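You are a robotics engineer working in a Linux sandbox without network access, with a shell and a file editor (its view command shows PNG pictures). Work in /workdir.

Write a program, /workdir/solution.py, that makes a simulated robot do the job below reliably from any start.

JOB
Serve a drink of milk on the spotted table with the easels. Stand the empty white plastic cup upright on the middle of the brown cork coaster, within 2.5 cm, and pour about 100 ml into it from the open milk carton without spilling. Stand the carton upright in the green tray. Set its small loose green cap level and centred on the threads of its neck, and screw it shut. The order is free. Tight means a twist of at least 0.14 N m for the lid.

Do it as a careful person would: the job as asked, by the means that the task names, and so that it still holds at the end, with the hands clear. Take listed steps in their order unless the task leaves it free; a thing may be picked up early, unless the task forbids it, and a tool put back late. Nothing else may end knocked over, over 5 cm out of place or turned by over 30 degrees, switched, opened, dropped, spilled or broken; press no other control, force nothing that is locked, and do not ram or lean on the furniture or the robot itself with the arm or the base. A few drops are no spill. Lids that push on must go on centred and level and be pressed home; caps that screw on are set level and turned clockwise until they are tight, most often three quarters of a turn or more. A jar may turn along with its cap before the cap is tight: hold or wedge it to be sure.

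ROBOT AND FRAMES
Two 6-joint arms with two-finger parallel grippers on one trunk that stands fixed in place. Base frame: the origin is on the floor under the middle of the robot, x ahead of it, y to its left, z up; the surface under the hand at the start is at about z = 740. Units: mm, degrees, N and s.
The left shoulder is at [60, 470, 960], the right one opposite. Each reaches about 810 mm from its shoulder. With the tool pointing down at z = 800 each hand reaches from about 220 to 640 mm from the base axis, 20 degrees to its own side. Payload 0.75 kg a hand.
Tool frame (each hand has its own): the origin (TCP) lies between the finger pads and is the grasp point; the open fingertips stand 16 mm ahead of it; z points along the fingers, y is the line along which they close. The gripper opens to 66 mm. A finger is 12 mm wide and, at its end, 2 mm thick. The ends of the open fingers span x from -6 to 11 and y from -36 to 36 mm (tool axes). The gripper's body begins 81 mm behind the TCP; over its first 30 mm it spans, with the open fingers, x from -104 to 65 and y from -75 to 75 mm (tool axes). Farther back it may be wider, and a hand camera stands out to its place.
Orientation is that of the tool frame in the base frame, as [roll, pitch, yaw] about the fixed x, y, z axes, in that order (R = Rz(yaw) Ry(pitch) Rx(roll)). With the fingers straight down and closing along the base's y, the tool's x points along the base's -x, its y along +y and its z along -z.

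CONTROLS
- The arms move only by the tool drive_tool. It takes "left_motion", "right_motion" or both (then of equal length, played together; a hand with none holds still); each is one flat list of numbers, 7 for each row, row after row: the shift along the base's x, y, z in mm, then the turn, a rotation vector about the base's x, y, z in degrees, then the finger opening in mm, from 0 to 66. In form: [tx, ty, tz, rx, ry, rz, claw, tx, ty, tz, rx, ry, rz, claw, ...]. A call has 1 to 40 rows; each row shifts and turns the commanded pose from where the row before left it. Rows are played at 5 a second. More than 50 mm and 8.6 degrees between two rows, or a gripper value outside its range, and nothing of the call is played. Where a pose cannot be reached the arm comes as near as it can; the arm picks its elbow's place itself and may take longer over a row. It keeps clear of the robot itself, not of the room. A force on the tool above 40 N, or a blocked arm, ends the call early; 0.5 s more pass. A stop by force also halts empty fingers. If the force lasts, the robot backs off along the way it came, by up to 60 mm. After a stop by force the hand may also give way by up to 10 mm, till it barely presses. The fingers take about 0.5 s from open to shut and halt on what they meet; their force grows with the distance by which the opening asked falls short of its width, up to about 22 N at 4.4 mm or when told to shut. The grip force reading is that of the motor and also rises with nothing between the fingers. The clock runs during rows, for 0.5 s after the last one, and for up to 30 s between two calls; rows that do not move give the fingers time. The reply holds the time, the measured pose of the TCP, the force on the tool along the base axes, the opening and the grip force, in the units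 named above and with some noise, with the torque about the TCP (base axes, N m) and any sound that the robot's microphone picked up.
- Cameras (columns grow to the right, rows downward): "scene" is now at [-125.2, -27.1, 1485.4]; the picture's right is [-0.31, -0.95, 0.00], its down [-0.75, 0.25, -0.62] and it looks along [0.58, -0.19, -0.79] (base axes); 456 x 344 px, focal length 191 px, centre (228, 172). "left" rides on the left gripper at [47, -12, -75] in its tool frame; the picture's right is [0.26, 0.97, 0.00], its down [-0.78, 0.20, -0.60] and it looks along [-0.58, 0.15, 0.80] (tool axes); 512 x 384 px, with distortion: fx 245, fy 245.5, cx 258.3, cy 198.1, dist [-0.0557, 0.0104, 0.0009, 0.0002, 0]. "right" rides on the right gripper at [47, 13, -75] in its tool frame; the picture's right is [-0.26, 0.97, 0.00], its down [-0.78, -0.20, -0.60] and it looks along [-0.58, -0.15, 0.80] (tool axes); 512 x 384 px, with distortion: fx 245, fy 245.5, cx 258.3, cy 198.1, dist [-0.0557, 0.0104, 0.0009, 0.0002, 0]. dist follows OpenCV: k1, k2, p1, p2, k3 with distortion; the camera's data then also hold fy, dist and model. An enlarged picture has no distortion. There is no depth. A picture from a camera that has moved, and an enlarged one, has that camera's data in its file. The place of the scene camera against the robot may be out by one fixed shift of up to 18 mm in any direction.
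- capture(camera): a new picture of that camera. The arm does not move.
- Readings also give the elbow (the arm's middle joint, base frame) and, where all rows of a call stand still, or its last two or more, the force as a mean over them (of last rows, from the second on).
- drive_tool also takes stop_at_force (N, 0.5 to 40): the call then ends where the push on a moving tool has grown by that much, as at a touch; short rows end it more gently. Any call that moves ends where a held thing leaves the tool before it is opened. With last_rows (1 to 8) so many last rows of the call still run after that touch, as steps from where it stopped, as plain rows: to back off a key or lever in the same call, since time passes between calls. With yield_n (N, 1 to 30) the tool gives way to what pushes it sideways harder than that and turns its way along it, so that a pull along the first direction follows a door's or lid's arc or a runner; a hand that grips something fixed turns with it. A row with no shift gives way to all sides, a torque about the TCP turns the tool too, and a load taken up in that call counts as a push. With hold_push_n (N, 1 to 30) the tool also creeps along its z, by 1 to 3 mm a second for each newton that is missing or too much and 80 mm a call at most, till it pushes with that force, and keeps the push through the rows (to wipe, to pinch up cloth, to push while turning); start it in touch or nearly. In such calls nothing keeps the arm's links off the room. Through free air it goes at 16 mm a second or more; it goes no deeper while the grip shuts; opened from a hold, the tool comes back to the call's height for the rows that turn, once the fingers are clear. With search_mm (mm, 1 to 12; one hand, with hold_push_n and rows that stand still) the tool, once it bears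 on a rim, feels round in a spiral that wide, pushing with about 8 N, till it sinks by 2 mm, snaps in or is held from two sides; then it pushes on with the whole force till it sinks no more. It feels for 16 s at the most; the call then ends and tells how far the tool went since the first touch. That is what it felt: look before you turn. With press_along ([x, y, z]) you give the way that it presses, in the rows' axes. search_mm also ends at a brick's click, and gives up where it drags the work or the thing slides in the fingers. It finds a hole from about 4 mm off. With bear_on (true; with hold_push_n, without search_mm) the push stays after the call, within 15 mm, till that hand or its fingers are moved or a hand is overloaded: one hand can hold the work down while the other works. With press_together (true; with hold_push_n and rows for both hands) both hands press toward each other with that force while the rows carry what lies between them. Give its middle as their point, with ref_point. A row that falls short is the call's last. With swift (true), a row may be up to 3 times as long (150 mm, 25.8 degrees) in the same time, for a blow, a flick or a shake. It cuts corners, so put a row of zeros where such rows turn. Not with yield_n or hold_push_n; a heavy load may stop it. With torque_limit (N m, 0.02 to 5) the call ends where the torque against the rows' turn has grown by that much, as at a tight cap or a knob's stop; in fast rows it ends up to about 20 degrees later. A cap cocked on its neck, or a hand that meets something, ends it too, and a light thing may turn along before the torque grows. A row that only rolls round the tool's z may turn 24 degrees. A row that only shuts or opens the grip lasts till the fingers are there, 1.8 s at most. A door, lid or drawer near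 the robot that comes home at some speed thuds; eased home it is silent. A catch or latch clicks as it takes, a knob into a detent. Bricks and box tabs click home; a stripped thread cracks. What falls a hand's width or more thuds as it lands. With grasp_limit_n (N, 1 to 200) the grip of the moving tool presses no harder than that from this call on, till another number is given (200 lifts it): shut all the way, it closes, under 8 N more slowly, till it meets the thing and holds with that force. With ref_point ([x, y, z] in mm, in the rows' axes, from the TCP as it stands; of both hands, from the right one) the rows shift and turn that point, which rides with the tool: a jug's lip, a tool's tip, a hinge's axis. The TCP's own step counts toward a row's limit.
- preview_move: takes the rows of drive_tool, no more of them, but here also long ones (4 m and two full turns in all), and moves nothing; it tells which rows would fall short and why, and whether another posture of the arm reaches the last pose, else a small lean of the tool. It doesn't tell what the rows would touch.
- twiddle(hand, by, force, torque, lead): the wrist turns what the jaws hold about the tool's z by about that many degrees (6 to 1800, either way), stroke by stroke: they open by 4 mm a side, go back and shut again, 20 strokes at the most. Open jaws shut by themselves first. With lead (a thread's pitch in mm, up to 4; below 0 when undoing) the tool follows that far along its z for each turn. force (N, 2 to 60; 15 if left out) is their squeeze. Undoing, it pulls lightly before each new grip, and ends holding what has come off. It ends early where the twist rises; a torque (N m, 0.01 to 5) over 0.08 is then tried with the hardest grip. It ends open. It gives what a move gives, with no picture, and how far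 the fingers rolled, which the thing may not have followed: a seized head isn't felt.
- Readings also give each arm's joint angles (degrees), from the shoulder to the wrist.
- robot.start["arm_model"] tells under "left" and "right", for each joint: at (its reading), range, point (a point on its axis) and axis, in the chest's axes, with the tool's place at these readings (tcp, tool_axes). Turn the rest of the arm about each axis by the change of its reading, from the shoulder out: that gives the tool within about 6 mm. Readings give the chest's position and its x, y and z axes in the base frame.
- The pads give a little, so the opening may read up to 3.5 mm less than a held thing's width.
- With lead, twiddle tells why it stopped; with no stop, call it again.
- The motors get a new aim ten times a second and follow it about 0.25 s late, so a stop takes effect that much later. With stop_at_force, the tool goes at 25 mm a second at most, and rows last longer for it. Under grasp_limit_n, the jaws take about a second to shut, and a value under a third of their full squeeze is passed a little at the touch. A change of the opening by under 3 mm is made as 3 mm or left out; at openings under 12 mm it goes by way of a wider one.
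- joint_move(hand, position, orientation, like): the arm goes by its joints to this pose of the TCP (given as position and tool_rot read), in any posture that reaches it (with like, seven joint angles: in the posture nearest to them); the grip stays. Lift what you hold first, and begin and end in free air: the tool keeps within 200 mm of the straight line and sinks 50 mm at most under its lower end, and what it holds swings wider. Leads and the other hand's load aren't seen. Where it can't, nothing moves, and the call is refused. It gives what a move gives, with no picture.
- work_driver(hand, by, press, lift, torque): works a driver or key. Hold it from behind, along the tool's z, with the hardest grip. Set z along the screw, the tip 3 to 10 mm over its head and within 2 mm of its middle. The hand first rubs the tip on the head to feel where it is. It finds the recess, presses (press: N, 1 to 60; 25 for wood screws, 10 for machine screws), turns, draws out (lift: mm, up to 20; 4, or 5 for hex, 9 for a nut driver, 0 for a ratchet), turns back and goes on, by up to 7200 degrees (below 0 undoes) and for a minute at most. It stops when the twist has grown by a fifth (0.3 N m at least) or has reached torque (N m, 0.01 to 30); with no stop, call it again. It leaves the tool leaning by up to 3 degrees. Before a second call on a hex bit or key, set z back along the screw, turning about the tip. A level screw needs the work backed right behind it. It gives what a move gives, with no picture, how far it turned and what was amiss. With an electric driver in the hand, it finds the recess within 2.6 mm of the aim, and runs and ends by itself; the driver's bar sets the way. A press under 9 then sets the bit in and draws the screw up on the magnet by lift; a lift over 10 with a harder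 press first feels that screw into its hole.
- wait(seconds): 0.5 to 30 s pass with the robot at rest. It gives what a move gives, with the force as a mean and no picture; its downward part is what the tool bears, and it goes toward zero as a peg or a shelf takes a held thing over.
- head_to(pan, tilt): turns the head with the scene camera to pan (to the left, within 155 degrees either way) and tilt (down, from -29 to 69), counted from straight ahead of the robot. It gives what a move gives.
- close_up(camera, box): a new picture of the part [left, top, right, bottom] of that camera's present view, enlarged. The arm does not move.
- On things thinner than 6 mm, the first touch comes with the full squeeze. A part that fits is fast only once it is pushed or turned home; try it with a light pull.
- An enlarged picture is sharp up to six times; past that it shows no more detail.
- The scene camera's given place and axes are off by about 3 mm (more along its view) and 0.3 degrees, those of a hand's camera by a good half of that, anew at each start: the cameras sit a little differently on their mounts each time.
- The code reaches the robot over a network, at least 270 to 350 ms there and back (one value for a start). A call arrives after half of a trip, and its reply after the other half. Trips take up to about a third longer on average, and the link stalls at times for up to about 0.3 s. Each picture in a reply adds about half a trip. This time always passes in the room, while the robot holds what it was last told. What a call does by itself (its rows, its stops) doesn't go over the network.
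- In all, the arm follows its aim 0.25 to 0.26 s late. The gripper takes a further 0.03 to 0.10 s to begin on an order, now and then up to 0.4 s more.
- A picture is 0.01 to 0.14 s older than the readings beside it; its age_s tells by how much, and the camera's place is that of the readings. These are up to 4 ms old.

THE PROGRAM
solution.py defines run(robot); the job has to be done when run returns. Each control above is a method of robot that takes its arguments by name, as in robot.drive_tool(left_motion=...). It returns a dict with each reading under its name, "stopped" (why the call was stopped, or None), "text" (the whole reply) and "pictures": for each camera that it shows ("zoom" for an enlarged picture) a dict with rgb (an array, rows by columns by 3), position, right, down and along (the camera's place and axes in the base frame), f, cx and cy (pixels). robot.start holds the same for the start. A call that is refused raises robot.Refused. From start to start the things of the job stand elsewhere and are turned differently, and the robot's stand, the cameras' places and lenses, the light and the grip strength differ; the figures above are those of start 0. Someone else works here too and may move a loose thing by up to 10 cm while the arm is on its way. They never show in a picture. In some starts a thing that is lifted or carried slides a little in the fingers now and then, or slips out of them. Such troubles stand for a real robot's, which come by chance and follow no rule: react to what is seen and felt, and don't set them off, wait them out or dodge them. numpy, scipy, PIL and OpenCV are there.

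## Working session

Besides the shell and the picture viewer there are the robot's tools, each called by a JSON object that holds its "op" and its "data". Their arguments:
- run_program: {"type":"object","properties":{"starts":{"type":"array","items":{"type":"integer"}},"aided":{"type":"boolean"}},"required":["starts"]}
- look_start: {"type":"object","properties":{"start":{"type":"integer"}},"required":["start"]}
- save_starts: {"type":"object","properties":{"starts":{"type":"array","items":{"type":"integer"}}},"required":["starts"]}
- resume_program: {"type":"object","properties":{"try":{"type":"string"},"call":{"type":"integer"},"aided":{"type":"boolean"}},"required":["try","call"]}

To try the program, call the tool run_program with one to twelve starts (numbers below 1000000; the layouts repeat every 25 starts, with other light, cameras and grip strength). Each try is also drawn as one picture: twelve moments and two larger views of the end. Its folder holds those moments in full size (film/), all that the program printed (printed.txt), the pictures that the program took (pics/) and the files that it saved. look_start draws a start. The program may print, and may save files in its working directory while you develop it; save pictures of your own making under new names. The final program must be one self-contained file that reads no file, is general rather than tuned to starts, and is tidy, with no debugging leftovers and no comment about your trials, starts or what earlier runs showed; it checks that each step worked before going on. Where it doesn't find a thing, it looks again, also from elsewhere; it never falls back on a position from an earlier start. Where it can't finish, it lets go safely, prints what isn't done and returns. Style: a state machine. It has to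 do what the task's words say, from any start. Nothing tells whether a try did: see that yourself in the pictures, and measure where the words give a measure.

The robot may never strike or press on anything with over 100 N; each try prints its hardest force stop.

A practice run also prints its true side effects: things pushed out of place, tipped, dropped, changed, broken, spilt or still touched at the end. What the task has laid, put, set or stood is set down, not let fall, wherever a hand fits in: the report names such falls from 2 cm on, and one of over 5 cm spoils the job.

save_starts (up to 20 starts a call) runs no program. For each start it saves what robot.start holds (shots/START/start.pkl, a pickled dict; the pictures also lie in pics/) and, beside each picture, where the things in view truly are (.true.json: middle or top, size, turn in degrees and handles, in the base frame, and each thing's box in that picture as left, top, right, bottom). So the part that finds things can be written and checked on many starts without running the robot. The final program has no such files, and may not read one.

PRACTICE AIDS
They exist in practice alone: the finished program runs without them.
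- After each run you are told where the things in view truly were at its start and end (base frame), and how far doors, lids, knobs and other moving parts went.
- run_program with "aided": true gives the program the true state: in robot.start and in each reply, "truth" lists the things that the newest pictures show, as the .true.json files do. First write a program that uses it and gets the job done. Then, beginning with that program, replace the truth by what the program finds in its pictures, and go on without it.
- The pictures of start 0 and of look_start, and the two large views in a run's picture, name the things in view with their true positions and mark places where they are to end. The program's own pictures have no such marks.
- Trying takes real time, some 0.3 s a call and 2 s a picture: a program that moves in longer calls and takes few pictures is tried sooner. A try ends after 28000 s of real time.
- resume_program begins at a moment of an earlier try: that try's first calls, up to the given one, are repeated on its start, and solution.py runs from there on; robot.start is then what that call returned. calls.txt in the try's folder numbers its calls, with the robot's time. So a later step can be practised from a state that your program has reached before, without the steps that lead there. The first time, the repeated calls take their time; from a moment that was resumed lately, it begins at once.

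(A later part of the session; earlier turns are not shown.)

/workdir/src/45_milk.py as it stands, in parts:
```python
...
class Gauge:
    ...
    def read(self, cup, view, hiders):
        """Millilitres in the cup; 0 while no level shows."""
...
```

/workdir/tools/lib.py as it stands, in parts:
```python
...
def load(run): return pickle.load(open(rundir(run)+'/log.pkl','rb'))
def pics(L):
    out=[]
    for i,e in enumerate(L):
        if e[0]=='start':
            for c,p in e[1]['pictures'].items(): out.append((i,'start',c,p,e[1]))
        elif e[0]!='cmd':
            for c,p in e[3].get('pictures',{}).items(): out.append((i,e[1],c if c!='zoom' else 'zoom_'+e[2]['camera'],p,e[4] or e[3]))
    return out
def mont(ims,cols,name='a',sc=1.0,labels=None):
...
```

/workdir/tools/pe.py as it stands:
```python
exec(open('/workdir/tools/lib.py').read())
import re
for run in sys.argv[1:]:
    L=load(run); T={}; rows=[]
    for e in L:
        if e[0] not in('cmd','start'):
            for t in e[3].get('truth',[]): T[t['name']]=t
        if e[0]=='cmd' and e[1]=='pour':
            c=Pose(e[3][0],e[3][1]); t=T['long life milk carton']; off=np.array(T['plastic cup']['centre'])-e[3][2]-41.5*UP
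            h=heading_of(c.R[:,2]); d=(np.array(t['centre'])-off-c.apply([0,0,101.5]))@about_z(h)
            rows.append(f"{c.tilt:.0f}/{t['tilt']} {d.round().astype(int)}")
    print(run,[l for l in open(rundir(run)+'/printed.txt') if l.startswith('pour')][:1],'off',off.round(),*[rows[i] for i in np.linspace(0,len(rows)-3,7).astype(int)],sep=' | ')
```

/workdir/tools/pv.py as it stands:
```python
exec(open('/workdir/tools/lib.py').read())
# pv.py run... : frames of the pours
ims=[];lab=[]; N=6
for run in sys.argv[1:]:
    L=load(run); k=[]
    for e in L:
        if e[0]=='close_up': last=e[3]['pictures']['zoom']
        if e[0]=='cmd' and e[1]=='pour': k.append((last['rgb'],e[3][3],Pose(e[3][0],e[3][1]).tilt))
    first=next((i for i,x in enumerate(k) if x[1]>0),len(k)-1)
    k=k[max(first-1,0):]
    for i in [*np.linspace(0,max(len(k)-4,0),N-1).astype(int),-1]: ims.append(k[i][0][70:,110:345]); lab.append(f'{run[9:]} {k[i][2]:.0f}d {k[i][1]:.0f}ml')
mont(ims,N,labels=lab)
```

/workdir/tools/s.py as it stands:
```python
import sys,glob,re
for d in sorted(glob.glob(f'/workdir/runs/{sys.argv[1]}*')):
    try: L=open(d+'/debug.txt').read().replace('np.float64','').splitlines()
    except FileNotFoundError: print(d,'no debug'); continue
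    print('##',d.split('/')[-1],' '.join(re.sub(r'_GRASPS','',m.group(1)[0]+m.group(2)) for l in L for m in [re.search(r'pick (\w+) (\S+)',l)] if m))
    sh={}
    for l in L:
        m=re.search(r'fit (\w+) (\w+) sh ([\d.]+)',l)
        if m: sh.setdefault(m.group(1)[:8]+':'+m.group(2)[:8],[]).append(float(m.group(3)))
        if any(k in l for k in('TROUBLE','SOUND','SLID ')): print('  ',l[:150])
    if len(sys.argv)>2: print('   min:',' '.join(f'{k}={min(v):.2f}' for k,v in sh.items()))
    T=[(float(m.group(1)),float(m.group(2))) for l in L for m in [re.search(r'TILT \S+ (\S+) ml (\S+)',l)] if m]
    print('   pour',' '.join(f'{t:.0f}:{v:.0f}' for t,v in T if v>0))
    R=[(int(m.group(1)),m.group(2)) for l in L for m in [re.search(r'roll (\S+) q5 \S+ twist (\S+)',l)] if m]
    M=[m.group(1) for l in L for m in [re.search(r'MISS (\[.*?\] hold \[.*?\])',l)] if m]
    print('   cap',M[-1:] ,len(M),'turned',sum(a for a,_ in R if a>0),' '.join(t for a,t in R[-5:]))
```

```bash
cd /workdir && python tools/s.py 035; python tools/s.py 036; python tools/pe.py 035_start10 036_start4; python tools/pv.py 035_start10 036_start4; grep -v "  go \|  sight" runs/035_start10/debug.txt | cut -c1-200 | head -120
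```

```text
## 035_start10 
   [179 382]   LOAD carton slide 9.5 SLID tilt 67 [ 393.2 -263.7  930.9] ([391.0, -260.0, 931.0], -93.0, 67)
   [182 392]   LOAD carton slide 9.5 SLID tilt 1 [403.8  -8.3 953.2] ([401.0, -4.0, 953.0], -166.0, 2)
   [210 458] !! TROUBLE the coaster can't be found
   [227 496] !! TROUBLE the coaster can't be found
   [244 535] !! TROUBLE the coaster can't be found
   [261 574] !! TROUBLE the coaster can't be found
   [278 612] !! TROUBLE the coaster can't be found
   pour 102:21 103:27 104:44 105:24 108:168
   cap [] 0 turned 0 
## 036_start4 rSIDE[0] rSIDE[0] lTOP[0] rSIDE[0] lCAP[0]
   [84 203]   LOAD carton slide 29.1 SLID tilt 0 [302.2  45.9 919.8] ([315.0, 33.0, 912.0], 74.0, 0)
   [89 218] !! TROUBLE the carton did not come up with the hand
   [205 417]   LOAD carton slide 10.8 SLID tilt 66 [ 427.1 -209.4  935. ] ([440.0, -216.0, 925.0], 19.0, 65)
   [208 425]   LOAD carton slide 22.6 SLID tilt 2 [350.1 174.3 941.6] ([357.0, 174.0, 943.0], 75.0, 4)
   pour 97:26 98:46 98:53 99:82 99:91 85:90 85:90 99:93 100:117 86:110 85:110
   cap ['[-0.2  0.5  5.1] hold [ 0.5  0.1 17.3]'] 3 turned 271 0.06 0.09 0.12 0.23 0.35
035_start10 | ['pour h90 s0 m22\n'] | off | [-10. -47.  -4.] | 66/66 [1 0 0] | 82/81 [ 0 -1 -1] | 87/86 [-1 -1 -1] | 92/92 [ 0 -1 -1] | 98/98 [ 0 -1 -1] | 103/104 [ 0  0 -6] | 108/108 [51 -8  1]
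036_start4 | ['pour: the carton did not come up with the hand\n'] | off | [ 7. -3.  0.] | 65/65 [-13  -2  -4] | 81/80 [-14  -2  -1] | 85/84 [-15  -1   1] | 89/89 [-14  -2   1] | 94/93 [-14  -1   2] | 98/98 [-13  -3   3] | 100/99 [-13  -3   2]
[86 207] == pour cpu 1
[86 207]   carry merit 23  [array([394.3,  -8.7, 946.2]), array([ 253.1, -138.8,  941.5]), array([ 391.9, -271.4,  936.8])] q [  69.8   44.4   96.2 -106.7   55.   140.5] burden 11.4
[90 214]   fit CARTON checkpou sh 0.95 d [-3.2 -0.9 -3.3 -0.2 -0.5  0.2] mid [398.5  -8.1 944.9] 15 0 true ([394.0, -5.0, 946.0], -165.0, 0)
[90 214]   LOAD carton slide 7.1  tilt 0 [401.4  -8.1 942.4] ([394.0, -5.0, 946.0], -165.0, 0)
[94 228]   fit CARTON checkpou sh 0.94 d [-0.8 -0.7  0.6  1.6 -0.4 -0.2] mid [ 391.2 -272.9  938.7] 90 64 true ([389.0, -270.0, 939.0], -90.0, 65)
[94 228]   LOAD carton slide 8.0  tilt 64 [ 391.7 -273.1  938.1] ([389.0, -270.0, 939.0], -90.0, 65)
[95 228]   fit CUP confirm sh 0.92 d [0.1 0.3 0.  0.  0.  1.2] mid [ 391.9 -159.6  785.5] 79 0 true ([389.0, -156.0, 786.0], 127.0, 0)
[95 228]   pour Pour(merit=np.float64(22.25609756097561), bonus=np.float64(4.635751399243896), heading=90, side=0, ready=array([ 27.9,  10.6, 107.3,   7.1,  58.9, -65.5]))
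[97 233]   fit CARTON tiltpou sh 0.93 d [-0.7  1.4  0.2  0.1  0.1 -0.1] mid [ 390.9 -264.5  894.8] 91 66 true ([389.0, -261.0, 895.0], -90.0, 66)
[97 233]   TILT 66.0 66.2 ml 0.0
[99 237]   fit CARTON tiltpou sh 0.82 d [-3.4  1.6 -3.3  2.7 -0.6 -0.3] mid [ 388.8 -267.1  881.7] 88 74 true ([390.0, -264.0, 878.0], -90.0, 74)
[99 237]   TILT 77.0 74.3 ml 0.0
[101 240]   fit CARTON tiltpou sh 0.77 d [-0.3  0.2 -0.3  0.2  0.1 -0. ] mid [ 391.7 -269.5  879.9] 91 77 true ([390.0, -266.0, 879.0], -88.0, 77)
[101 240]   TILT 77.9 77.7 ml 0.0
[103 243]   fit CARTON tiltpou sh 0.73 d [-0.4 -0.1 -0.4  0.3  0.2  0.1] mid [ 392.2 -269.2  877. ] 91 78 true ([391.0, -266.0, 877.0], -88.0, 78)
[103 243]   TILT 78.8 78.7 ml 0.0
[105 245]   fit CARTON tiltpou sh 0.75 d [-0.5  0.1 -0.3  0.2  0.1  0.1] mid [ 391.6 -269.   876.5] 91 80 true ([390.0, -265.0, 876.0], -87.0, 79)
[105 245]   TILT 79.7 79.7 ml 0.0
[107 248]   fit CARTON tiltpou sh 0.72 d [-0.6 -0.3 -0.4  0.2  0.2  0. ] mid [ 391.4 -269.   874.9] 91 80 true ([390.0, -265.0, 874.0], -87.0, 80)
[107 248]   TILT 80.6 80.5 ml 0.0
[109 251]   fit CARTON tiltpou sh 0.73 d [-0.3  0.1 -0.2  0.3 -0.  -0. ] mid [ 390.5 -270.4  874.5] 89 81 true ([389.0, -267.0, 874.0], -87.0, 81)
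[109 251]   TILT 81.5 81.5 ml 0.0
[111 253]   fit CARTON tiltpou sh 0.66 d [-0.5 -0.1 -0.2  0.2  0.2  0.1] mid [ 391.5 -270.1  873.5] 92 82 true ([390.0, -266.0, 873.0], -86.0, 82)
[111 253]   TILT 82.4 82.4 ml 0.0
[113 256]   fit CARTON tiltpou sh 0.65 d [-0.7 -0.4 -0.4  0.3  0.1  0. ] mid [ 391.2 -269.   872.8] 92 83 true ([390.0, -265.0, 872.0], -85.0, 83)
[113 256]   TILT 83.3 83.4 ml 0.0
[115 259]   fit CARTON tiltpou sh 0.64 d [-0.5 -0.2 -0.2  0.3  0.   0. ] mid [ 390.8 -269.6  874.2] 91 84 true ([389.0, -266.0, 873.0], -85.0, 84)
[115 259]   TILT 84.2 84.0 ml 0.0
[117 261]   fit CARTON tiltpou sh 0.64 d [-0.6 -0.3 -0.4  0.3  0.1  0.1] mid [ 391.1 -270.6  877.2] 90 85 true ([390.0, -267.0, 877.0], -85.0, 85)
[117 261]   TILT 85.1 85.2 ml 0.0
[119 264]   fit CARTON tiltpou sh 0.59 d [-0.7 -0.4 -0.6  0.3  0.2  0. ] mid [ 391.2 -270.4  877.1] 93 85 true ([390.0, -267.0, 876.0], -83.0, 85)
[119 264]   fit CARTON tiltpou sh 0.58 d [ 1.8 -1.2  2.2  0.5  0.4  0.1] mid [ 393.6 -271.2  874.1] 95 85 true ([390.0, -267.0, 876.0], -83.0, 85)
[119 264]   fit CARTON tiltpou sh 0.58 d [ 4.3 -2.   4.8  0.6  0.5  0.2] mid [ 396.1 -272.   871. ] 97 85 true ([390.0, -267.0, 876.0], -83.0, 85)
[119 264]   fit CARTON tiltpou sh 0.60 d [ 8.2 -3.3  8.4  0.3  0.2  0.2] mid [ 399.8 -273.3  866. ] 94 85 true ([390.0, -267.0, 876.0], -83.0, 85)
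[119 264]   fit CARTON tiltpou sh 0.25 d [2.3 0.4 2.3 0.8 0.9 0.2] mid [ 394.1 -269.6  851.7] 102 85 true ([390.0, -267.0, 876.0], -83.0, 85)
[119 264]   TILT 86.0 85.8 ml 0.0
[121 267]   fit CARTON tiltpou sh 0.58 d [-0.6 -0.4 -0.5  0.4  0.4  0.1] mid [ 391.5 -271.1  877.6] 95 87 true ([390.0, -268.0, 877.0], -83.0, 86)
[121 267]   fit CARTON tiltpou sh 0.56 d [ 1.9 -1.2  2.2  0.6  0.6  0.1] mid [ 393.9 -272.   874.6] 99 86 true ([390.0, -268.0, 877.0], -83.0, 86)
[121 267]   fit CARTON tiltpou sh 0.57 d [ 4.5 -2.   4.7  0.8  0.8  0.2] mid [ 396.4 -272.8  871.5] 101 86 true ([390.0, -268.0, 877.0], -83.0, 86)
[121 267]   fit CARTON tiltpou sh 0.55 d [ 8.1 -3.3  8.2  0.4  0.2  0.2] mid [ 400.1 -274.1  866.3] 93 87 true ([390.0, -268.0, 877.0], -83.0, 86)
[121 267]   fit CARTON tiltpou sh 0.30 d [ 4.3 -1.   4.9  1.3  1.9  0.2] mid [ 396.4 -271.9  855.6] 113 86 true ([390.0, -268.0, 877.0], -83.0, 86)
[121 267]   TILT 86.9 87.0 ml 0.0
[123 270]   fit CARTON tiltpou sh 0.56 d [-0.7 -0.6 -0.6  0.4  0.2  0.1] mid [ 390.7 -269.3  880.1] 95 87 true ([389.0, -266.0, 879.0], -77.0, 87)
[123 270]   fit CARTON tiltpou sh 0.53 d [ 1.8 -1.4  2.1  0.6  0.5  0.1] mid [ 393.1 -270.1  877.1] 102 87 true ([389.0, -266.0, 879.0], -77.0, 87)
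[123 270]   fit CARTON tiltpou sh 0.53 d [ 4.3 -2.2  4.7  0.8  0.9  0.2] mid [ 395.6 -271.   874. ] 109 87 true ([389.0, -266.0, 879.0], -77.0, 87)
[123 270]   fit CARTON tiltpou sh 0.55 d [ 8.  -3.5  8.1  0.4  0.5  0.2] mid [ 399.1 -272.2  868.7] 103 87 true ([389.0, -266.0, 879.0], -77.0, 87)
[123 270]   fit CARTON tiltpou sh 0.30 d [ 1.3 -5.6  2.4 -0.   0.2 -2.7] mid [ 397.6 -274.4  853.3] 95 88 true ([389.0, -266.0, 879.0], -77.0, 87)
[123 270]   TILT 87.8 87.8 ml 0.0
[125 272]   fit CARTON tiltpou sh 0.54 d [-0.7 -0.6 -0.5  0.4  0.2  0.1] mid [ 391.4 -270.   879.7] 104 88 true ([390.0, -267.0, 879.0], -69.0, 88)
[125 272]   fit CARTON tiltpou sh 0.56 d [ 1.8 -1.5  2.2  0.5  0.5  0.2] mid [ 393.8 -270.9  876.6] 111 88 true ([390.0, -267.0, 879.0], -69.0, 88)
[125 272]   fit CARTON tiltpou sh 0.56 d [ 4.4 -2.3  4.8  0.7  0.9  0.2] mid [ 396.3 -271.7  873.5] 118 88 true ([390.0, -267.0, 879.0], -69.0, 88)
[125 272]   fit CARTON tiltpou sh 0.55 d [ 8.1 -3.6  8.3  0.3  0.3  0.2] mid [ 400.  -273.   868.2] 109 88 true ([390.0, -267.0, 879.0], -69.0, 88)
[125 272]   fit CARTON tiltpou sh 0.25 d [ 1.8 -0.8  2.1  0.7  0.8  0.2] mid [ 393.8 -270.3  853.9] 116 88 true ([390.0, -267.0, 879.0], -69.0, 88)
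[125 272]   TILT 88.7 88.7 ml 0.0
[127 275]   fit CARTON tiltpou sh 0.48 d [-0.9 -0.5 -0.5  0.5  0.3  0.1] mid [ 390.5 -269.9  882.1] 97 89 true ([389.0, -266.0, 881.0], -70.0, 89)
[127 275]   fit CARTON tiltpou sh 0.49 d [ 1.7 -1.4  2.1  0.6  0.6  0.1] mid [ 393.  -270.7  879. ] 112 89 true ([389.0, -266.0, 881.0], -70.0, 89)
[127 275]   fit CARTON tiltpou sh 0.51 d [ 4.2 -2.2  4.8  0.8  1.   0.2] mid [ 395.4 -271.6  875.9] 122 89 true ([389.0, -266.0, 881.0], -70.0, 89)
[127 275]   fit CARTON tiltpou sh 0.54 d [ 7.9 -3.5  8.   0.4  0.5  0.2] mid [ 399.  -272.9  870.4] 112 89 true ([389.0, -266.0, 881.0], -70.0, 89)
[127 275]   fit CARTON tiltpou sh 0.25 d [ 2.  -1.1  2.5  0.8  1.   0.1] mid [ 393.3 -270.5  856.7] 123 89 true ([389.0, -266.0, 881.0], -70.0, 89)
[127 275]   TILT 89.6 89.5 ml 0.0
[129 278]   fit CARTON tiltpou sh 0.51 d [-0.9 -0.6 -0.5  0.5  0.4  0. ] mid [ 391.5 -269.8  884.2] 169 90 true ([390.0, -266.0, 884.0], -11.0, 90)
[129 278]   fit CARTON tiltpou sh 0.56 d [ 1.9 -1.6  1.9  0.  -0.3  0.1] mid [ 394.2 -270.8  879.8] -57 90 true ([390.0, -266.0, 884.0], -11.0, 90)
[129 278]   fit CARTON tiltpou sh 0.50 d [ 4.2 -2.3  4.8  0.7  0.8  0.1] mid [ 396.4 -271.6  877.9] 162 90 true ([390.0, -266.0, 884.0], -11.0, 90)
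[129 278]   fit CARTON tiltpou sh 0.57 d [ 7.7 -3.6  7.9  0.3  0.5  0.2] mid [ 399.9 -272.8  872.3] -173 90 true ([390.0, -266.0, 884.0], -11.0, 90)
[129 278]   fit CARTON tiltpou sh 0.25 d [ 1.8 -1.5  2.3  0.8  1.   0.1] mid [ 394.1 -270.8  858.5] 161 90 true ([390.0, -266.0, 884.0], -11.0, 90)
[129 278]   TILT 90.5 90.4 ml 0.0
[131 280]   fit CARTON tiltpou sh 0.52 d [-1.2 -0.8 -0.7  0.6  0.6  0.1] mid [ 390.5 -269.6  885.2] -111 91 true ([389.0, -266.0, 884.0], 74.0, 91)
[131 280]   fit CARTON tiltpou sh 0.52 d [ 1.4 -1.6  2.   0.8  0.9  0.2] mid [ 393.  -270.5  882.1] -134 91 true ([389.0, -266.0, 884.0], 74.0, 91)
[131 280]   fit CARTON tiltpou sh 0.53 d [ 3.9 -2.5  4.6  0.9  1.3  0.2] mid [ 395.4 -271.3  879.1] -158 90 true ([389.0, -266.0, 884.0], 74.0, 91)
[131 280]   fit CARTON tiltpou sh 0.55 d [ 7.4 -3.8  7.6  0.3  0.5  0.2] mid [ 398.9 -272.7  873. ] -102 91 true ([389.0, -266.0, 884.0], 74.0, 91)
[131 280]   fit CARTON tiltpou sh 0.25 d [ 1.7 -2.1  2.5  0.7  0.9  0.1] mid [ 393.4 -271.   859.5] -132 91 true ([389.0, -266.0, 884.0], 74.0, 91)
[131 280]   TILT 91.4 90.7 ml 0.0
[133 283]   fit CARTON tiltpou sh 0.53 d [-0.1 -0.1 -0.1  0.   0.3 -0. ] mid [ 391.8 -268.3  885.1] -102 92 true ([390.0, -265.0, 885.0], 86.0, 92)
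[133 283]   fit CARTON tiltpou sh 0.53 d [ 2.5 -1.   2.6  0.1  0.6 -0. ] mid [ 394.3 -269.2  882. ] -110 92 true ([390.0, -265.0, 885.0], 86.0, 92)
[133 283]   fit CARTON tiltpou sh 0.54 d [ 5.1 -1.9  5.2  0.3  0.9  0. ] mid [ 396.9 -270.   878.8] -119 92 true ([390.0, -265.0, 885.0], 86.0, 92)
[133 283]   fit CARTON tiltpou sh 0.54 d [ 8.4 -3.1  8.1 -0.1  0.4  0.1] mid [ 400.1 -271.3  873. ] -104 92 true ([390.0, -265.0, 885.0], 86.0, 92)
[133 283]   fit CARTON tiltpou sh 0.23 d [ 0.8 -1.5  1.2  0.2  0.5 -0. ] mid [ 392.6 -269.7  857.7] -108 92 true ([390.0, -265.0, 885.0], 86.0, 92)
[133 283]   TILT 92.3 92.3 ml 0.0
[135 286]   fit CARTON tiltpou sh 0.57 d [-0.3  0.   0.1  0.4  0.9 -0.1] mid [ 391.7 -268.2  886.6] -104 93 true ([390.0, -265.0, 886.0], 94.0, 93)
[135 286]   fit CARTON tiltpou sh 0.57 d [ 2.4 -0.8  2.8  0.5  1.2 -0.1] mid [ 394.2 -269.1  883.5] -109 93 true ([390.0, -265.0, 886.0], 94.0, 93)
[135 286]   fit CARTON tiltpou sh 0.57 d [ 4.9 -1.8  5.3  0.6  1.4 -0. ] mid [ 396.7 -270.   880.3] -114 93 true ([390.0, -265.0, 886.0], 94.0, 93)
[135 286]   fit CARTON tiltpou sh 0.56 d [ 8.4 -3.   8.5  0.6  1.7 -0. ] mid [ 400.1 -271.2  875.5] -119 93 true ([390.0, -265.0, 886.0], 94.0, 93)
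[135 286]   fit CARTON tiltpou sh 0.29 d [ 3.1 -5.6  4.2  0.3  0.6 -2.2] mid [ 398.8 -273.9  861.4] -100 93 true ([390.0, -265.0, 886.0], 94.0, 93)
[135 286]   TILT 93.2 93.4 ml 0.0
[137 289]   fit CARTON tiltpou sh 0.48 d [-0.3 -0.1 -0.2  0.1  0.4 -0. ] mid [ 392.1 -268.1  887.6] -98 94 true ([390.0, -264.0, 888.0], 89.0, 94)
[137 289]   fit CARTON tiltpou sh 0.48 d [ 2.3 -1.   2.4  0.2  0.7  0. ] mid [ 394.6 -269.   884.5] -103 94 true ([390.0, -264.0, 888.0], 89.0, 94)
[137 289]   fit CARTON tiltpou sh 0.51 d [ 4.5 -2.   4.2 -0.4 -0.2  0. ] mid [ 396.9 -270.1  879.2] -89 94 true ([390.0, -264.0, 888.0], 89.0, 94)
[137 289]   fit CARTON tiltpou sh 0.51 d [ 7.6 -3.2  7.5 -0.2  0.3  0. ] mid [ 399.9 -271.2  874.8] -96 94 true ([390.0, -264.0, 888.0], 89.0, 94)
[137 289]   fit CARTON tiltpou sh 0.33 d [ 2.8 -5.4  4.   0.3  0.4 -2. ] mid [ 398.7 -273.5  863.2] -100 94 true ([390.0, -264.0, 888.0], 89.0, 94)
[137 289]   TILT 94.1 93.9 ml 0.0
[139 292]   fit CARTON tiltpou sh 0.47 d [-0.5 -0.1 -0.4  0.   0.2 -0.1] mid [ 391.8 -268.7  889.7] -94 95 true ([390.0, -265.0, 890.0], 90.0, 95)
[139 292]   fit CARTON tiltpou sh 0.48 d [ 1.6 -1.1  1.5 -0.4 -0.4 -0.1] mid [ 393.9 -269.8  884.8] -87 96 true ([390.0, -265.0, 890.0], 90.0, 95)
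[139 292]   fit CARTON tiltpou sh 0.47 d [ 4.  -2.   3.9 -0.4 -0.2 -0.1] mid [ 396.3 -270.7  881.2] -89 96 true ([390.0, -265.0, 890.0], 90.0, 95)
[139 292]   fit CARTON tiltpou sh 0.47 d [ 6.9 -3.2  7.  -0.2  0.3 -0.1] mid [ 399.2 -271.9  876.6] -94 95 true ([390.0, -265.0, 890.0], 90.0, 95)
[139 292]   fit CARTON tiltpou sh 0.31 d [ 2.5 -5.5  3.8  0.2  0.2 -2. ] mid [ 398.  -274.2  865.2] -95 95 true ([390.0, -265.0, 890.0], 90.0, 95)
[139 292]   TILT 95.0 95.1 ml 0.0
[141 294]   fit CARTON tiltpou sh 0.47 d [-0.4 -0.1 -0.3  0.2  0.6 -0.1] mid [ 391.1 -268.5  892. ] -94 96 true ([390.0, -265.0, 892.0], 93.0, 96)
[141 294]   fit CARTON tiltpou sh 0.46 d [ 2.2 -1.   2.3  0.2  0.8 -0.1] mid [ 393.7 -269.4  888.7] -96 96 true ([390.0, -265.0, 892.0], 93.0, 96)
[141 294]   fit CARTON tiltpou sh 0.49 d [ 3.8 -2.   3.7 -0.4 -0.1 -0.1] mid [ 395.4 -270.5  883. ] -87 96 true ([390.0, -265.0, 892.0], 93.0, 96)
[141 294]   fit CARTON tiltpou sh 0.48 d [ 6.7 -3.3  6.8 -0.3  0.3 -0.2] mid [ 398.4 -271.8  878.2] -91 96 true ([390.0, -265.0, 892.0], 93.0, 96)
[141 294]   fit CARTON tiltpou sh 0.26 d [ 2.3 -5.3  3.5 -0.1 -0.1 -1.5] mid [ 396.5 -273.8  866.3] -88 96 true ([390.0, -265.0, 892.0], 93.0, 96)
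[141 294]   TILT 95.9 95.9 ml 0.0
[143 297]   fit CARTON tiltpou sh 0.47 d [-1.  -0.4 -0.8 -0.2 -0.  -0.1] mid [ 391.  -267.2  891.3] -89 97 true ([390.0, -263.0, 893.0], 91.0, 97)
[143 297]   fit CARTON tiltpou sh 0.49 d [ 1.  -1.4  1.1 -0.5 -0.3 -0.1] mid [ 393.1 -268.3  886.7] -87 97 true ([390.0, -263.0, 893.0], 91.0, 97)
[143 297]   fit CARTON tiltpou sh 0.50 d [ 3.4 -2.4  3.5 -0.4 -0.1 -0.1] mid [ 395.5 -269.2  883.1] -88 97 true ([390.0, -263.0, 893.0], 91.0, 97)
[143 297]   fit CARTON tiltpou sh 0.48 d [ 6.4 -3.7  6.6 -0.3  0.2 -0.2] mid [ 398.6 -270.5  878.5] -91 97 true ([390.0, -263.0, 893.0], 91.0, 97)
[143 297]   fit CARTON tiltpou sh 0.26 d [ 2.3 -5.8  3.7 -0.1 -0.1 -1.5] mid [ 396.8 -272.6  866.9] -90 97 true ([390.0, -263.0, 893.0], 91.0, 97)
[143 297]   TILT 96.8 96.6 ml 0.0
[145 300]   fit CARTON tiltpou sh 0.52 d [-0.4 -0.4  0.   0.5  0.9  0. ] mid [ 391.4 -267.6  894.4] -97 97 true ([390.0, -264.0, 893.0], 90.0, 98)
[145 300]   fit CARTON tiltpou sh 0.48 d [ 0.8 -1.5  0.9 -0.4 -0.  -0. ] mid [ 392.8 -269.   887.6] -90 98 true ([390.0, -264.0, 893.0], 90.0, 98)
[145 300]   fit CARTON tiltpou sh 0.51 d [ 3.1 -2.5  3.3 -0.4  0.3 -0.1] mid [ 395.2 -269.9  884.1] -92 98 true ([390.0, -264.0, 893.0], 90.0, 98)
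[145 300]   fit CARTON tiltpou sh 0.48 d [ 5.7 -3.8  6.1 -0.3  0.3 -0.2] mid [ 398.  -271.2  878.9] -93 98 true ([390.0, -264.0, 893.0], 90.0, 98)
[145 300]   fit CARTON tiltpou sh 0.28 d [ 1.2 -5.5  2.6 -1.3  0.  -0.5] mid [ 394.  -273.2  864.7] -91 99 true ([390.0, -264.0, 893.0], 90.0, 98)
[145 300]   TILT 97.7 97.7 ml 0.0
[147 303]   fit CARTON tiltpou sh 0.47 d [-1.9 -0.5 -1.8 -0.5 -0.4  0. ] mid [ 391.3 -267.9  892.8] -88 99 true ([391.0, -264.0, 896.0], 90.0, 99)
[147 303]   fit CARTON tiltpou sh 0.47 d [ 0.4 -1.5  0.6 -0.5 -0.2 -0. ] mid [ 393.6 -268.9  889.1] -90 99 true ([391.0, -264.0, 896.0], 90.0, 99)
[147 303]   fit CARTON tiltpou sh 0.47 d [ 2.6 -2.6  2.9 -0.4 -0.1 -0.1] mid [ 396.  -270.   885.5] -90 99 true ([391.0, -264.0, 896.0], 90.0, 99)
[147 303]   fit CARTON tiltpou sh 0.43 d [ 1.7 -4.8  2.6 -0.4 -0.2 -1.2] mid [ 397.  -272.3  877.3] -91 99 true ([391.0, -264.0, 896.0], 90.0, 99)
[147 303]   fit CARTON tiltpou sh 0.30 d [-0.8 -4.8  0.8 -6.1 -0.   0.2] mid [ 392.  -274.3  856.5] -90 105 true ([391.0, -264.0, 896.0], 90.0, 99)
[147 303]   TILT 98.6 99.1 ml 0.0
```

View /workdir/view/a.png

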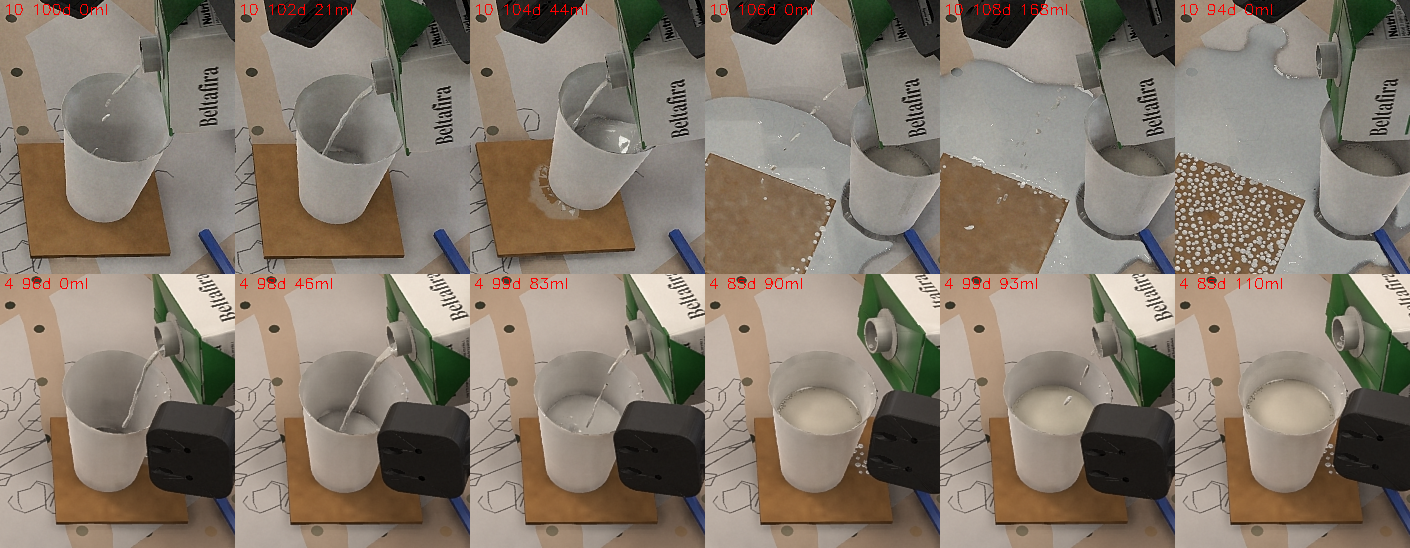

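```bash
cd /workdir && awk '/^\[14[7-9] |^\[1[56][0-9] /' runs/035_start10/debug.txt | grep -v "  go " | awk '{k=$1} /TILT|MOVED/{print; next} k!=p{print} {p=k}' | cut -c1-160; echo; grep -v "  go \|  sight\|confirm\|in_sight" runs/036_start4/debug.txt | awk '/TILT/{n++} n<6' | cut -c1-190
```

```text
[147 303]   fit CARTON tiltpou sh 0.47 d [-1.9 -0.5 -1.8 -0.5 -0.4  0. ] mid [ 391.3 -267.9  892.8] -88 99 true ([391.0, -264.0, 896.0], 90.0, 99)
[147 303]   TILT 98.6 99.1 ml 0.0
[149 305]   fit CARTON tiltpou sh 0.43 d [-0.2 -0.1 -0.4 -0.  -0.2  0.1] mid [ 390.3 -267.   895.8] -89 100 true ([390.0, -263.0, 900.0], 88.0, 99)
[149 305]   TILT 99.5 99.6 ml 0.0
[151 308]   fit CARTON tiltpou sh 0.49 d [-0.5 -0.1 -0.6  0.1 -0.2  0.1] mid [ 391.8 -266.9  897.5] -89 100 true ([391.0, -263.0, 901.0], 88.0, 100)
[151 308]   TILT 100.4 100.3 ml 0.0
[153 311]   fit CARTON tiltpou sh 0.42 d [ 0.6 -2.7  1.3  1.  -0.6 -2.7] mid [ 397.5 -268.2  901.8] -90 100 true ([391.0, -261.0, 902.0], 88.0, 101)
[153 311]   TILT 101.3 100.1 ml 0.0
[155 314]   fit CARTON tiltpou sh 0.44 d [-0.3 -0.2 -0.2  0.1  0.  -0.3] mid [ 391.7 -265.   898.1] -90 102 true ([389.0, -260.0, 894.0], 88.0, 103)
[155 314]   TILT 102.2 102.2 ml 21.1
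[157 317]   fit CARTON tiltpou sh 0.44 d [-0.1  0.2 -0.1  0.1  0.3  0.1] mid [ 391.2 -264.1  903.1] -92 103 true ([389.0, -259.0, 898.0], 88.0, 104)
[157 317]   TILT 103.0 103.0 ml 26.7
[158 317]    TRUTH MOVED plastic cup [389.0, -154.0, 786.0] -> [394.0, -157.0, 787.0] 130.0 3
[158 317]    TRUTH MOVED cork coaster back [387.0, -150.0, 742.0] -> [386.0, -146.0, 744.0] 3.0 3
[159 320]    TRUTH MOVED plastic cup [394.0, -157.0, 787.0] -> [397.0, -168.0, 787.0] 156.0 2
[159 320]   fit CARTON tiltpou sh 0.44 d [-0.5  0.4 -0.5  0.3  0.2  0.4] mid [ 391.4 -262.8  904.5] -89 103 true ([391.0, -258.0, 900.0], 91.0, 104)
[159 320]   TILT 104.0 103.6 ml 43.6
[160 320]    TRUTH MOVED plastic cup [397.0, -168.0, 787.0] -> [382.0, -207.0, 782.0] -142.0 0
[160 320]    TRUTH MOVED cork coaster back [388.0, -145.0, 743.0] -> [362.0, -115.0, 755.0] -11.0 7
[161 323]    TRUTH MOVED cork coaster back [362.0, -115.0, 755.0] -> [359.0, -113.0, 749.0] -13.0 1
[161 323]   fit CARTON tiltpou sh 0.43 d [-0.6  0.6 -0.7 -0.4  0.2  0.5] mid [ 390.7 -263.7  900.8] -90 105 true ([390.0, -259.0, 897.0], 89.0, 106)
[161 323]   TILT 104.7 105.4 ml 23.9
[162 323]    TRUTH MOVED cork coaster back [359.0, -113.0, 749.0] -> [364.0, -115.0, 742.0] -26.0 0
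[163 326]   fit CARTON tiltpou sh 0.45 d [ 1.1  0.4  0.8 -0.3  0.2  0.5] mid [ 391.6 -262.4  905.5] -90 106 true ([390.0, -258.0, 903.0], 89.0, 106)
[163 326]   TILT 105.8 105.8 ml 0.0
[165 328]   fit CARTON tiltpou sh 0.32 d [ 0.8  0.7  0.5  0.  -0.3 -0.8] mid [ 393.8 -260.8  907. ] -90 107 true ([390.0, -257.0, 904.0], 90.0, 107)
[165 328]   TILT 106.9 106.9 ml 0.0
[167 331]   fit CARTON tiltpou sh 0.26 d [-0.6  0.7 -0.7 -1.6  0.6  2. ] mid [ 387.1 -262.   904.6] -90 110 true ([390.0, -257.0, 906.0], 89.0, 108)
[167 331]   TILT 108.0 108.0 ml 168.0
[169 333]   fit CARTON tiltpou sh 0.26 d [ 0.5  1.4  0.1 -0.7  0.3  1.2] mid [ 390.9 -260.7  907. ] -90 109 true ([391.0, -258.0, 906.0], 89.0, 108)
[169 333]   TILT 108.0 107.9 ml 0.0

[67 155] == take_carton cpu 1
[67 155]   pick right SIDE_GRASPS[0] yaw 75 merit 21 [ 54.9  45.3 110.4 -23.3 -62.4   9.4]
[69 170]   jump r [ -4.6 -18.3 115.4 -13.3  18.1  -2.2] -> [  4.  -15.7 118.4 -19.3 -18.1   7.8]
[74 183]   fit CARTON_BODY aim sh 0.82 d [-1.2  4.4  2.6  0.   0.   0.7] mid [306.4  45.9 844.3] 76 0 true ([316.0, 38.0, 842.0], 75.0, 0)
[76 186]   fit CARTON_BODY aim sh 0.88 d [0.2 0.2 0.3 0.  0.  0.2] mid [306.6  46.  844.6] 76 0 true ([316.0, 38.0, 842.0], 75.0, 0)
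[78 190]   fit CARTON_BODY aim sh 0.84 d [ 0.1 -0.6  0.7  0.   0.  -0.1] mid [306.8  45.5 845.3] 76 0 true ([316.0, 38.0, 842.0], 75.0, 0)
[80 196]   grip r (0, 200) 60.2 33.0 moved [ 0.  -0.   0.2]
[80 196] == pour cpu 11
[80 196]   carry merit 23  [array([305.4,  38.9, 947.5]), array([ 300.1, -113.3,  937.7]), array([ 421.3, -205.6,  927.8])] q [ 55.   44.8 109.7 -24.2 -61.8  10.2] burden 11.1
[84 203]   fit CARTON checkpou sh 0.02 d [-0.2  0.5 -0.2 -0.4 -0.2 -0. ] mid [307.4  46.4 946.2] 76 1 true ([315.0, 33.0, 912.0], 74.0, 0)
[84 203]   fit CARTON checkpou sh 0.05 d [-0.4  0.9 -0.3 -0.7 -0.4 -0.2] mid [306.8  47.3 940. ] 76 1 true ([315.0, 33.0, 912.0], 74.0, 0)
[84 203]   fit CARTON checkpou sh 0.03 d [ 0.1 -1.2 -0.   1.1  0.1 -0.1] mid [308.3  42.  934.3] 76 1 true ([315.0, 33.0, 912.0], 74.0, 0)
[84 203]   fit CARTON checkpou sh 0.44 d [-5.1  2.8 -7.1  0.8  0.1 -1.9] mid [302.9  46.5 919.2] 74 1 true ([315.0, 33.0, 912.0], 74.0, 0)
[84 203]   fit CARTON checkpou sh 0.44 d [-1.7  1.9 -2.3  0.4  0.1 -1.9] mid [306.4  46.3 915.1] 74 0 true ([315.0, 33.0, 912.0], 74.0, 0)
[84 203]   LOAD carton slide 29.1 SLID tilt 0 [302.2  45.9 919.8] ([315.0, 33.0, 912.0], 74.0, 0)
[87 213]   relax [0.  0.  0.2 0.1 0.  0. ]
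[87 213]   set [4.8 6.6 6.9] ([324.0, 35.0, 842.0], 76.0, 0)
[88 214]   grip r (66,) 66.0 0.0 moved [-0.3 -0.  -0. ]
[89 218] !! TROUBLE the carton did not come up with the hand
[89 218] == recover cpu 13
[91 221] == survey cpu 13
[94 230]   jump r [ 24.6  13.1 117.6 -26.  -16.3  -3.7] -> [ 14.3   1.5 115.5 -18.2  16.2 -11. ]
[99 237]   search carton (array([315.7,  38.6, 740. ]), np.float64(0.87))
[104 237] == take_carton cpu 15
[104 237]   pick right SIDE_GRASPS[0] yaw 76 merit 12 [ 53.3  45.5 109.7 -25.8 -62.4  10.5]
[106 254]   jump r [ 10.3  -3.5 124.8 -12.8  17.7  -9.2] -> [ 12.8  -2.2 125.6 -14.4  12.3  -7.6]
[107 256]   jump r [ 12.7  -3.1 125.2 -14.5  12.5  -7.6] -> [ 25.4  11.6 124.6 -19.6 -16.3  -2. ]
[112 264]   fit CARTON_BODY aim sh 0.84 d [-1.   4.3  2.6  0.   0.   0.7] mid [314.6  42.4 844.3] 77 0 true ([324.0, 35.0, 842.0], 76.0, 0)
[118 274]   fit CARTON_BODY aim sh 0.74 d [ 0.1 -0.1  0.5  0.   0.   0. ] mid [314.7  42.3 844.9] 77 0 true ([324.0, 35.0, 842.0], 76.0, 0)
[120 278]   fit CARTON_BODY aim sh 0.84 d [ 0.2 -0.6  0.4  0.   0.  -0.2] mid [315.   41.7 845.3] 77 0 true ([324.0, 35.0, 842.0], 76.0, 0)
[122 284]   grip r (0, 200) 60.1 32.7 moved [ 0.  -0.3  0.2]
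[122 284] == pour cpu 23
[122 284]   carry merit 15  [array([313.5,  35.5, 946.7]), array([ 303.7, -113.9,  937. ]), array([ 421.6, -206.1,  927.2])] q [ 53.5  45.  109.1 -26.5 -61.5  11. ] burden 11.1
[126 291]   fit CARTON checkpou sh 0.98 d [-1.1 -1.8 -2.1  0.5 -0.4  0.4] mid [313.8  37.7 946. ] 77 0 true ([324.0, 34.0, 944.0], 76.0, 0)
[126 291]   LOAD carton slide 5.0  tilt 0 [315.   37.8 944.7] ([324.0, 34.0, 944.0], 76.0, 0)
[129 299]   fit CARTON checkpou sh 0.39 d [  5.2 -10.3   2.2  -1.5   1.1   0.2] mid [ 430.8 -216.8  933.1] 17 66 true ([437.0, -222.0, 929.0], 19.0, 64)
[129 299]   fit CARTON checkpou sh 0.11 d [-0.9 -3.3  0.1  1.6 -0.6  1.8] mid [ 420.8 -212.6  929.3] 19 63 true ([437.0, -222.0, 929.0], 19.0, 64)
[129 299]   fit CARTON checkpou sh 0.49 d [ 1.5 -9.4  1.3  2.1  0.7  0.6] mid [ 426.2 -218.7  925.6] 18 62 true ([437.0, -222.0, 929.0], 19.0, 64)
[129 299]   fit CARTON checkpou sh 0.17 d [-2.3 -6.  -1.6  0.5 -0.2 -0.1] mid [ 422.7 -213.9  912.1] 17 64 true ([437.0, -222.0, 929.0], 19.0, 64)
[129 299]   fit CARTON checkpou sh 0.16 d [-0.8 -4.4 -0.1  1.2  0.2  0.1] mid [ 424.2 -212.9  905.8] 17 63 true ([437.0, -222.0, 929.0], 19.0, 64)
[129 299]   LOAD carton slide 5.0  tilt 65 [ 425.  -207.5  932.9] ([437.0, -222.0, 929.0], 19.0, 64)
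[130 299]   pour Pour(merit=np.float64(12.106035835566061), bonus=np.float64(5.446545463330471), heading=100, side=75, ready=array([ 48.9,  21.4, 132.6,  45.8, -54.7, -85.7]))
[132 304]   fit CARTON tiltpou sh 0.02 d [ 0.1  0.7 -0.1 -0.4  0.  -0.2] mid [ 428.  -200.3  895.5] 16 66 true ([440.0, -216.0, 893.0], 19.0, 65)
[132 304]   fit CARTON tiltpou sh 0.22 d [-2.3 -9.  -1.1  1.4  0.1  0.1] mid [ 425.2 -211.4  891.2] 17 64 true ([440.0, -216.0, 893.0], 19.0, 65)
[132 304]   fit CARTON tiltpou sh 0.18 d [-2.3 -7.6 -1.3  1.   0.   0.2] mid [ 425.1 -209.7  884.4] 17 64 true ([440.0, -216.0, 893.0], 19.0, 65)
[132 304]   fit CARTON tiltpou sh 0.18 d [-2.2 -5.8 -1.5  0.5 -0.2  0.2] mid [ 425.  -207.5  875.4] 16 65 true ([440.0, -216.0, 893.0], 19.0, 65)
[132 304]   fit CARTON tiltpou sh 0.13 d [-1.6 -3.7 -1.   0.4 -0.4  0.4] mid [ 425.2 -205.4  866.6] 17 65 true ([440.0, -216.0, 893.0], 19.0, 65)
[132 304]   TILT 66.0 65.2 ml 0.0
[134 308]   fit CARTON tiltpou sh 0.04 d [-1.5 -2.2 -0.9 -0.2 -0.4  1.6] mid [ 424.3 -208.6  874.6] 15 77 true ([441.0, -222.0, 875.0], 16.0, 76)
[134 308]   fit CARTON tiltpou sh 0.02 d [-1.   0.4 -1.  -1.  -0.4  0.9] mid [ 426.  -205.4  867. ] 14 78 true ([441.0, -222.0, 875.0], 16.0, 76)
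[134 308]   fit CARTON tiltpou sh 0.02 d [-0.7  0.2 -0.6 -0.4 -0.4  0.8] mid [ 426.5 -205.9  862.6] 14 77 true ([441.0, -222.0, 875.0], 16.0, 76)
[134 308]   fit CARTON tiltpou sh 0.02 d [-0.5 -1.4  0.   0.6 -0.2  0.9] mid [ 426.6 -207.9  856.8] 14 76 true ([441.0, -222.0, 875.0], 16.0, 76)
[134 308]   fit CARTON tiltpou sh 0.09 d [-1.4  0.2 -1.2 -0.8 -0.5  1.7] mid [ 424.2 -206.   844.2] 15 78 true ([441.0, -222.0, 875.0], 16.0, 76)
[134 308]   TILT 77.0 76.9 ml 0.0
[136 311]   fit CARTON tiltpou sh 0.04 d [-1.2 -0.7 -1.  -0.8 -0.5  1.3] mid [ 423.5 -207.8  873.2] 14 79 true ([439.0, -223.0, 875.0], 16.0, 77)
[136 311]   fit CARTON tiltpou sh 0.01 d [-0.5  0.  -0.5 -0.4 -0.2  0.4] mid [ 425.9 -206.9  868.4] 13 79 true ([439.0, -223.0, 875.0], 16.0, 77)
[136 311]   fit CARTON tiltpou sh 0.03 d [ 0.6 -0.1  0.5  0.3  0.1 -0.5] mid [ 428.7 -207.   864.7] 13 78 true ([439.0, -223.0, 875.0], 16.0, 77)
[136 311]   fit CARTON tiltpou sh 0.07 d [-1.7  1.9 -1.8 -1.8 -0.7  1. ] mid [ 423.6 -204.8  850.6] 14 80 true ([439.0, -223.0, 875.0], 16.0, 77)
[136 311]   fit CARTON tiltpou sh 0.06 d [-1.1  0.1 -1.  -0.8 -0.4  1.5] mid [ 423.3 -207.1  844.3] 14 79 true ([439.0, -223.0, 875.0], 16.0, 77)
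[136 311]   TILT 77.9 78.1 ml 0.0
[138 313]   fit CARTON tiltpou sh 0.03 d [-0.4 -1.  -0.2  0.  -0.1  0.6] mid [ 426.1 -208.3  874.3] 14 79 true ([440.0, -223.0, 873.0], 16.0, 78)
[138 313]   fit CARTON tiltpou sh 0.03 d [ 0.  -1.3  0.4  0.7  0.1  0.2] mid [ 427.3 -208.6  870. ] 13 78 true ([440.0, -223.0, 873.0], 16.0, 78)
[138 313]   fit CARTON tiltpou sh 0.03 d [-0.  -1.7  0.4  0.8  0.1  0.4] mid [ 426.9 -209.1  864.2] 14 78 true ([440.0, -223.0, 873.0], 16.0, 78)
[138 313]   fit CARTON tiltpou sh 0.07 d [-1.9  0.8 -1.8 -1.7 -1.1  1.7] mid [ 422.5 -206.3  849.6] 14 80 true ([440.0, -223.0, 873.0], 16.0, 78)
[138 313]   fit CARTON tiltpou sh 0.07 d [-1.1 -0.2 -0.8 -0.7 -0.7  1.2] mid [ 424.3 -207.5  843.2] 14 79 true ([440.0, -223.0, 873.0], 16.0, 78)
[138 313]   TILT 78.8 78.5 ml 0.0
[140 316]   fit CARTON tiltpou sh 0.04 d [-0.1 -1.1  0.2  0.4 -0.   0.3] mid [ 428.3 -206.   873.6] 13 79 true ([441.0, -221.0, 872.0], 16.0, 79)
[140 316]   fit CARTON tiltpou sh 0.03 d [ 0.4 -1.8  0.7  1.   0.2 -0. ] mid [ 429.4 -206.8  869.3] 13 79 true ([441.0, -221.0, 872.0], 16.0, 79)
[140 316]   fit CARTON tiltpou sh 0.03 d [ 0.4 -1.8  0.7  0.7  0.2 -0.2] mid [ 429.6 -206.7  862.7] 13 79 true ([441.0, -221.0, 872.0], 16.0, 79)
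[140 316]   fit CARTON tiltpou sh 0.08 d [-1.2  1.8 -1.3 -1.2 -0.2  1.2] mid [ 425.7 -202.9  849.3] 14 81 true ([441.0, -221.0, 872.0], 16.0, 79)
[140 316]   fit CARTON tiltpou sh 0.07 d [-0.4  0.7 -0.4 -0.2  0.1  0.6] mid [ 427.6 -204.1  843. ] 14 80 true ([441.0, -221.0, 872.0], 16.0, 79)
[140 316]   TILT 79.7 79.8 ml 0.0
[142 319]   fit CARTON tiltpou sh 0.04 d [-0.3 -1.1 -0.   0.2  0.   0.6] mid [ 426.1 -209.4  870.2] 13 81 true ([440.0, -224.0, 869.0], 16.0, 80)
[142 319]   fit CARTON tiltpou sh 0.03 d [ 0.2 -1.5  0.6  0.8  0.2  0. ] mid [ 427.7 -209.8  865.9] 13 80 true ([440.0, -224.0, 869.0], 16.0, 80)
[142 319]   fit CARTON tiltpou sh 0.02 d [ 0.1 -0.1  0.2  0.2  0.1 -0.1] mid [ 427.8 -208.1  858.3] 12 81 true ([440.0, -224.0, 869.0], 16.0, 80)
[142 319]   fit CARTON tiltpou sh 0.08 d [-0.8  1.9 -1.1 -1.6 -0.7 -0.1] mid [ 426.7 -205.7  845.8] 12 82 true ([440.0, -224.0, 869.0], 16.0, 80)
[142 319]   fit CARTON tiltpou sh 0.07 d [-0.2  0.7 -0.3 -0.3 -0.1  0.1] mid [ 427.  -207.3  839.9] 12 81 true ([440.0, -224.0, 869.0], 16.0, 80)
```

```bash
cd /workdir && cat > /tmp/t.py <<'E'
exec(open('/workdir/tools/lib.py').read())
ims=[];lab=[]
for run in ['036_start4','035_start10','033_start15','033_start5','033_start7','033_start1']:
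    L=load(run)
    k=[(i,t,p) for i,t,c,p,r in pics(L) if c=='right' and t in('pour','stand_carton')]
    for i,t,p in k[:4]: ims.append(p['rgb']); lab.append(f'{run} {i} {t}')
    for _ in range(4-len(k[:4])): ims.append(np.zeros_like(ims[0])); lab.append('')
mont(ims,4,sc=0.62,labels=lab)
E
python /tmp/t.py
```

```text
(no output)
```

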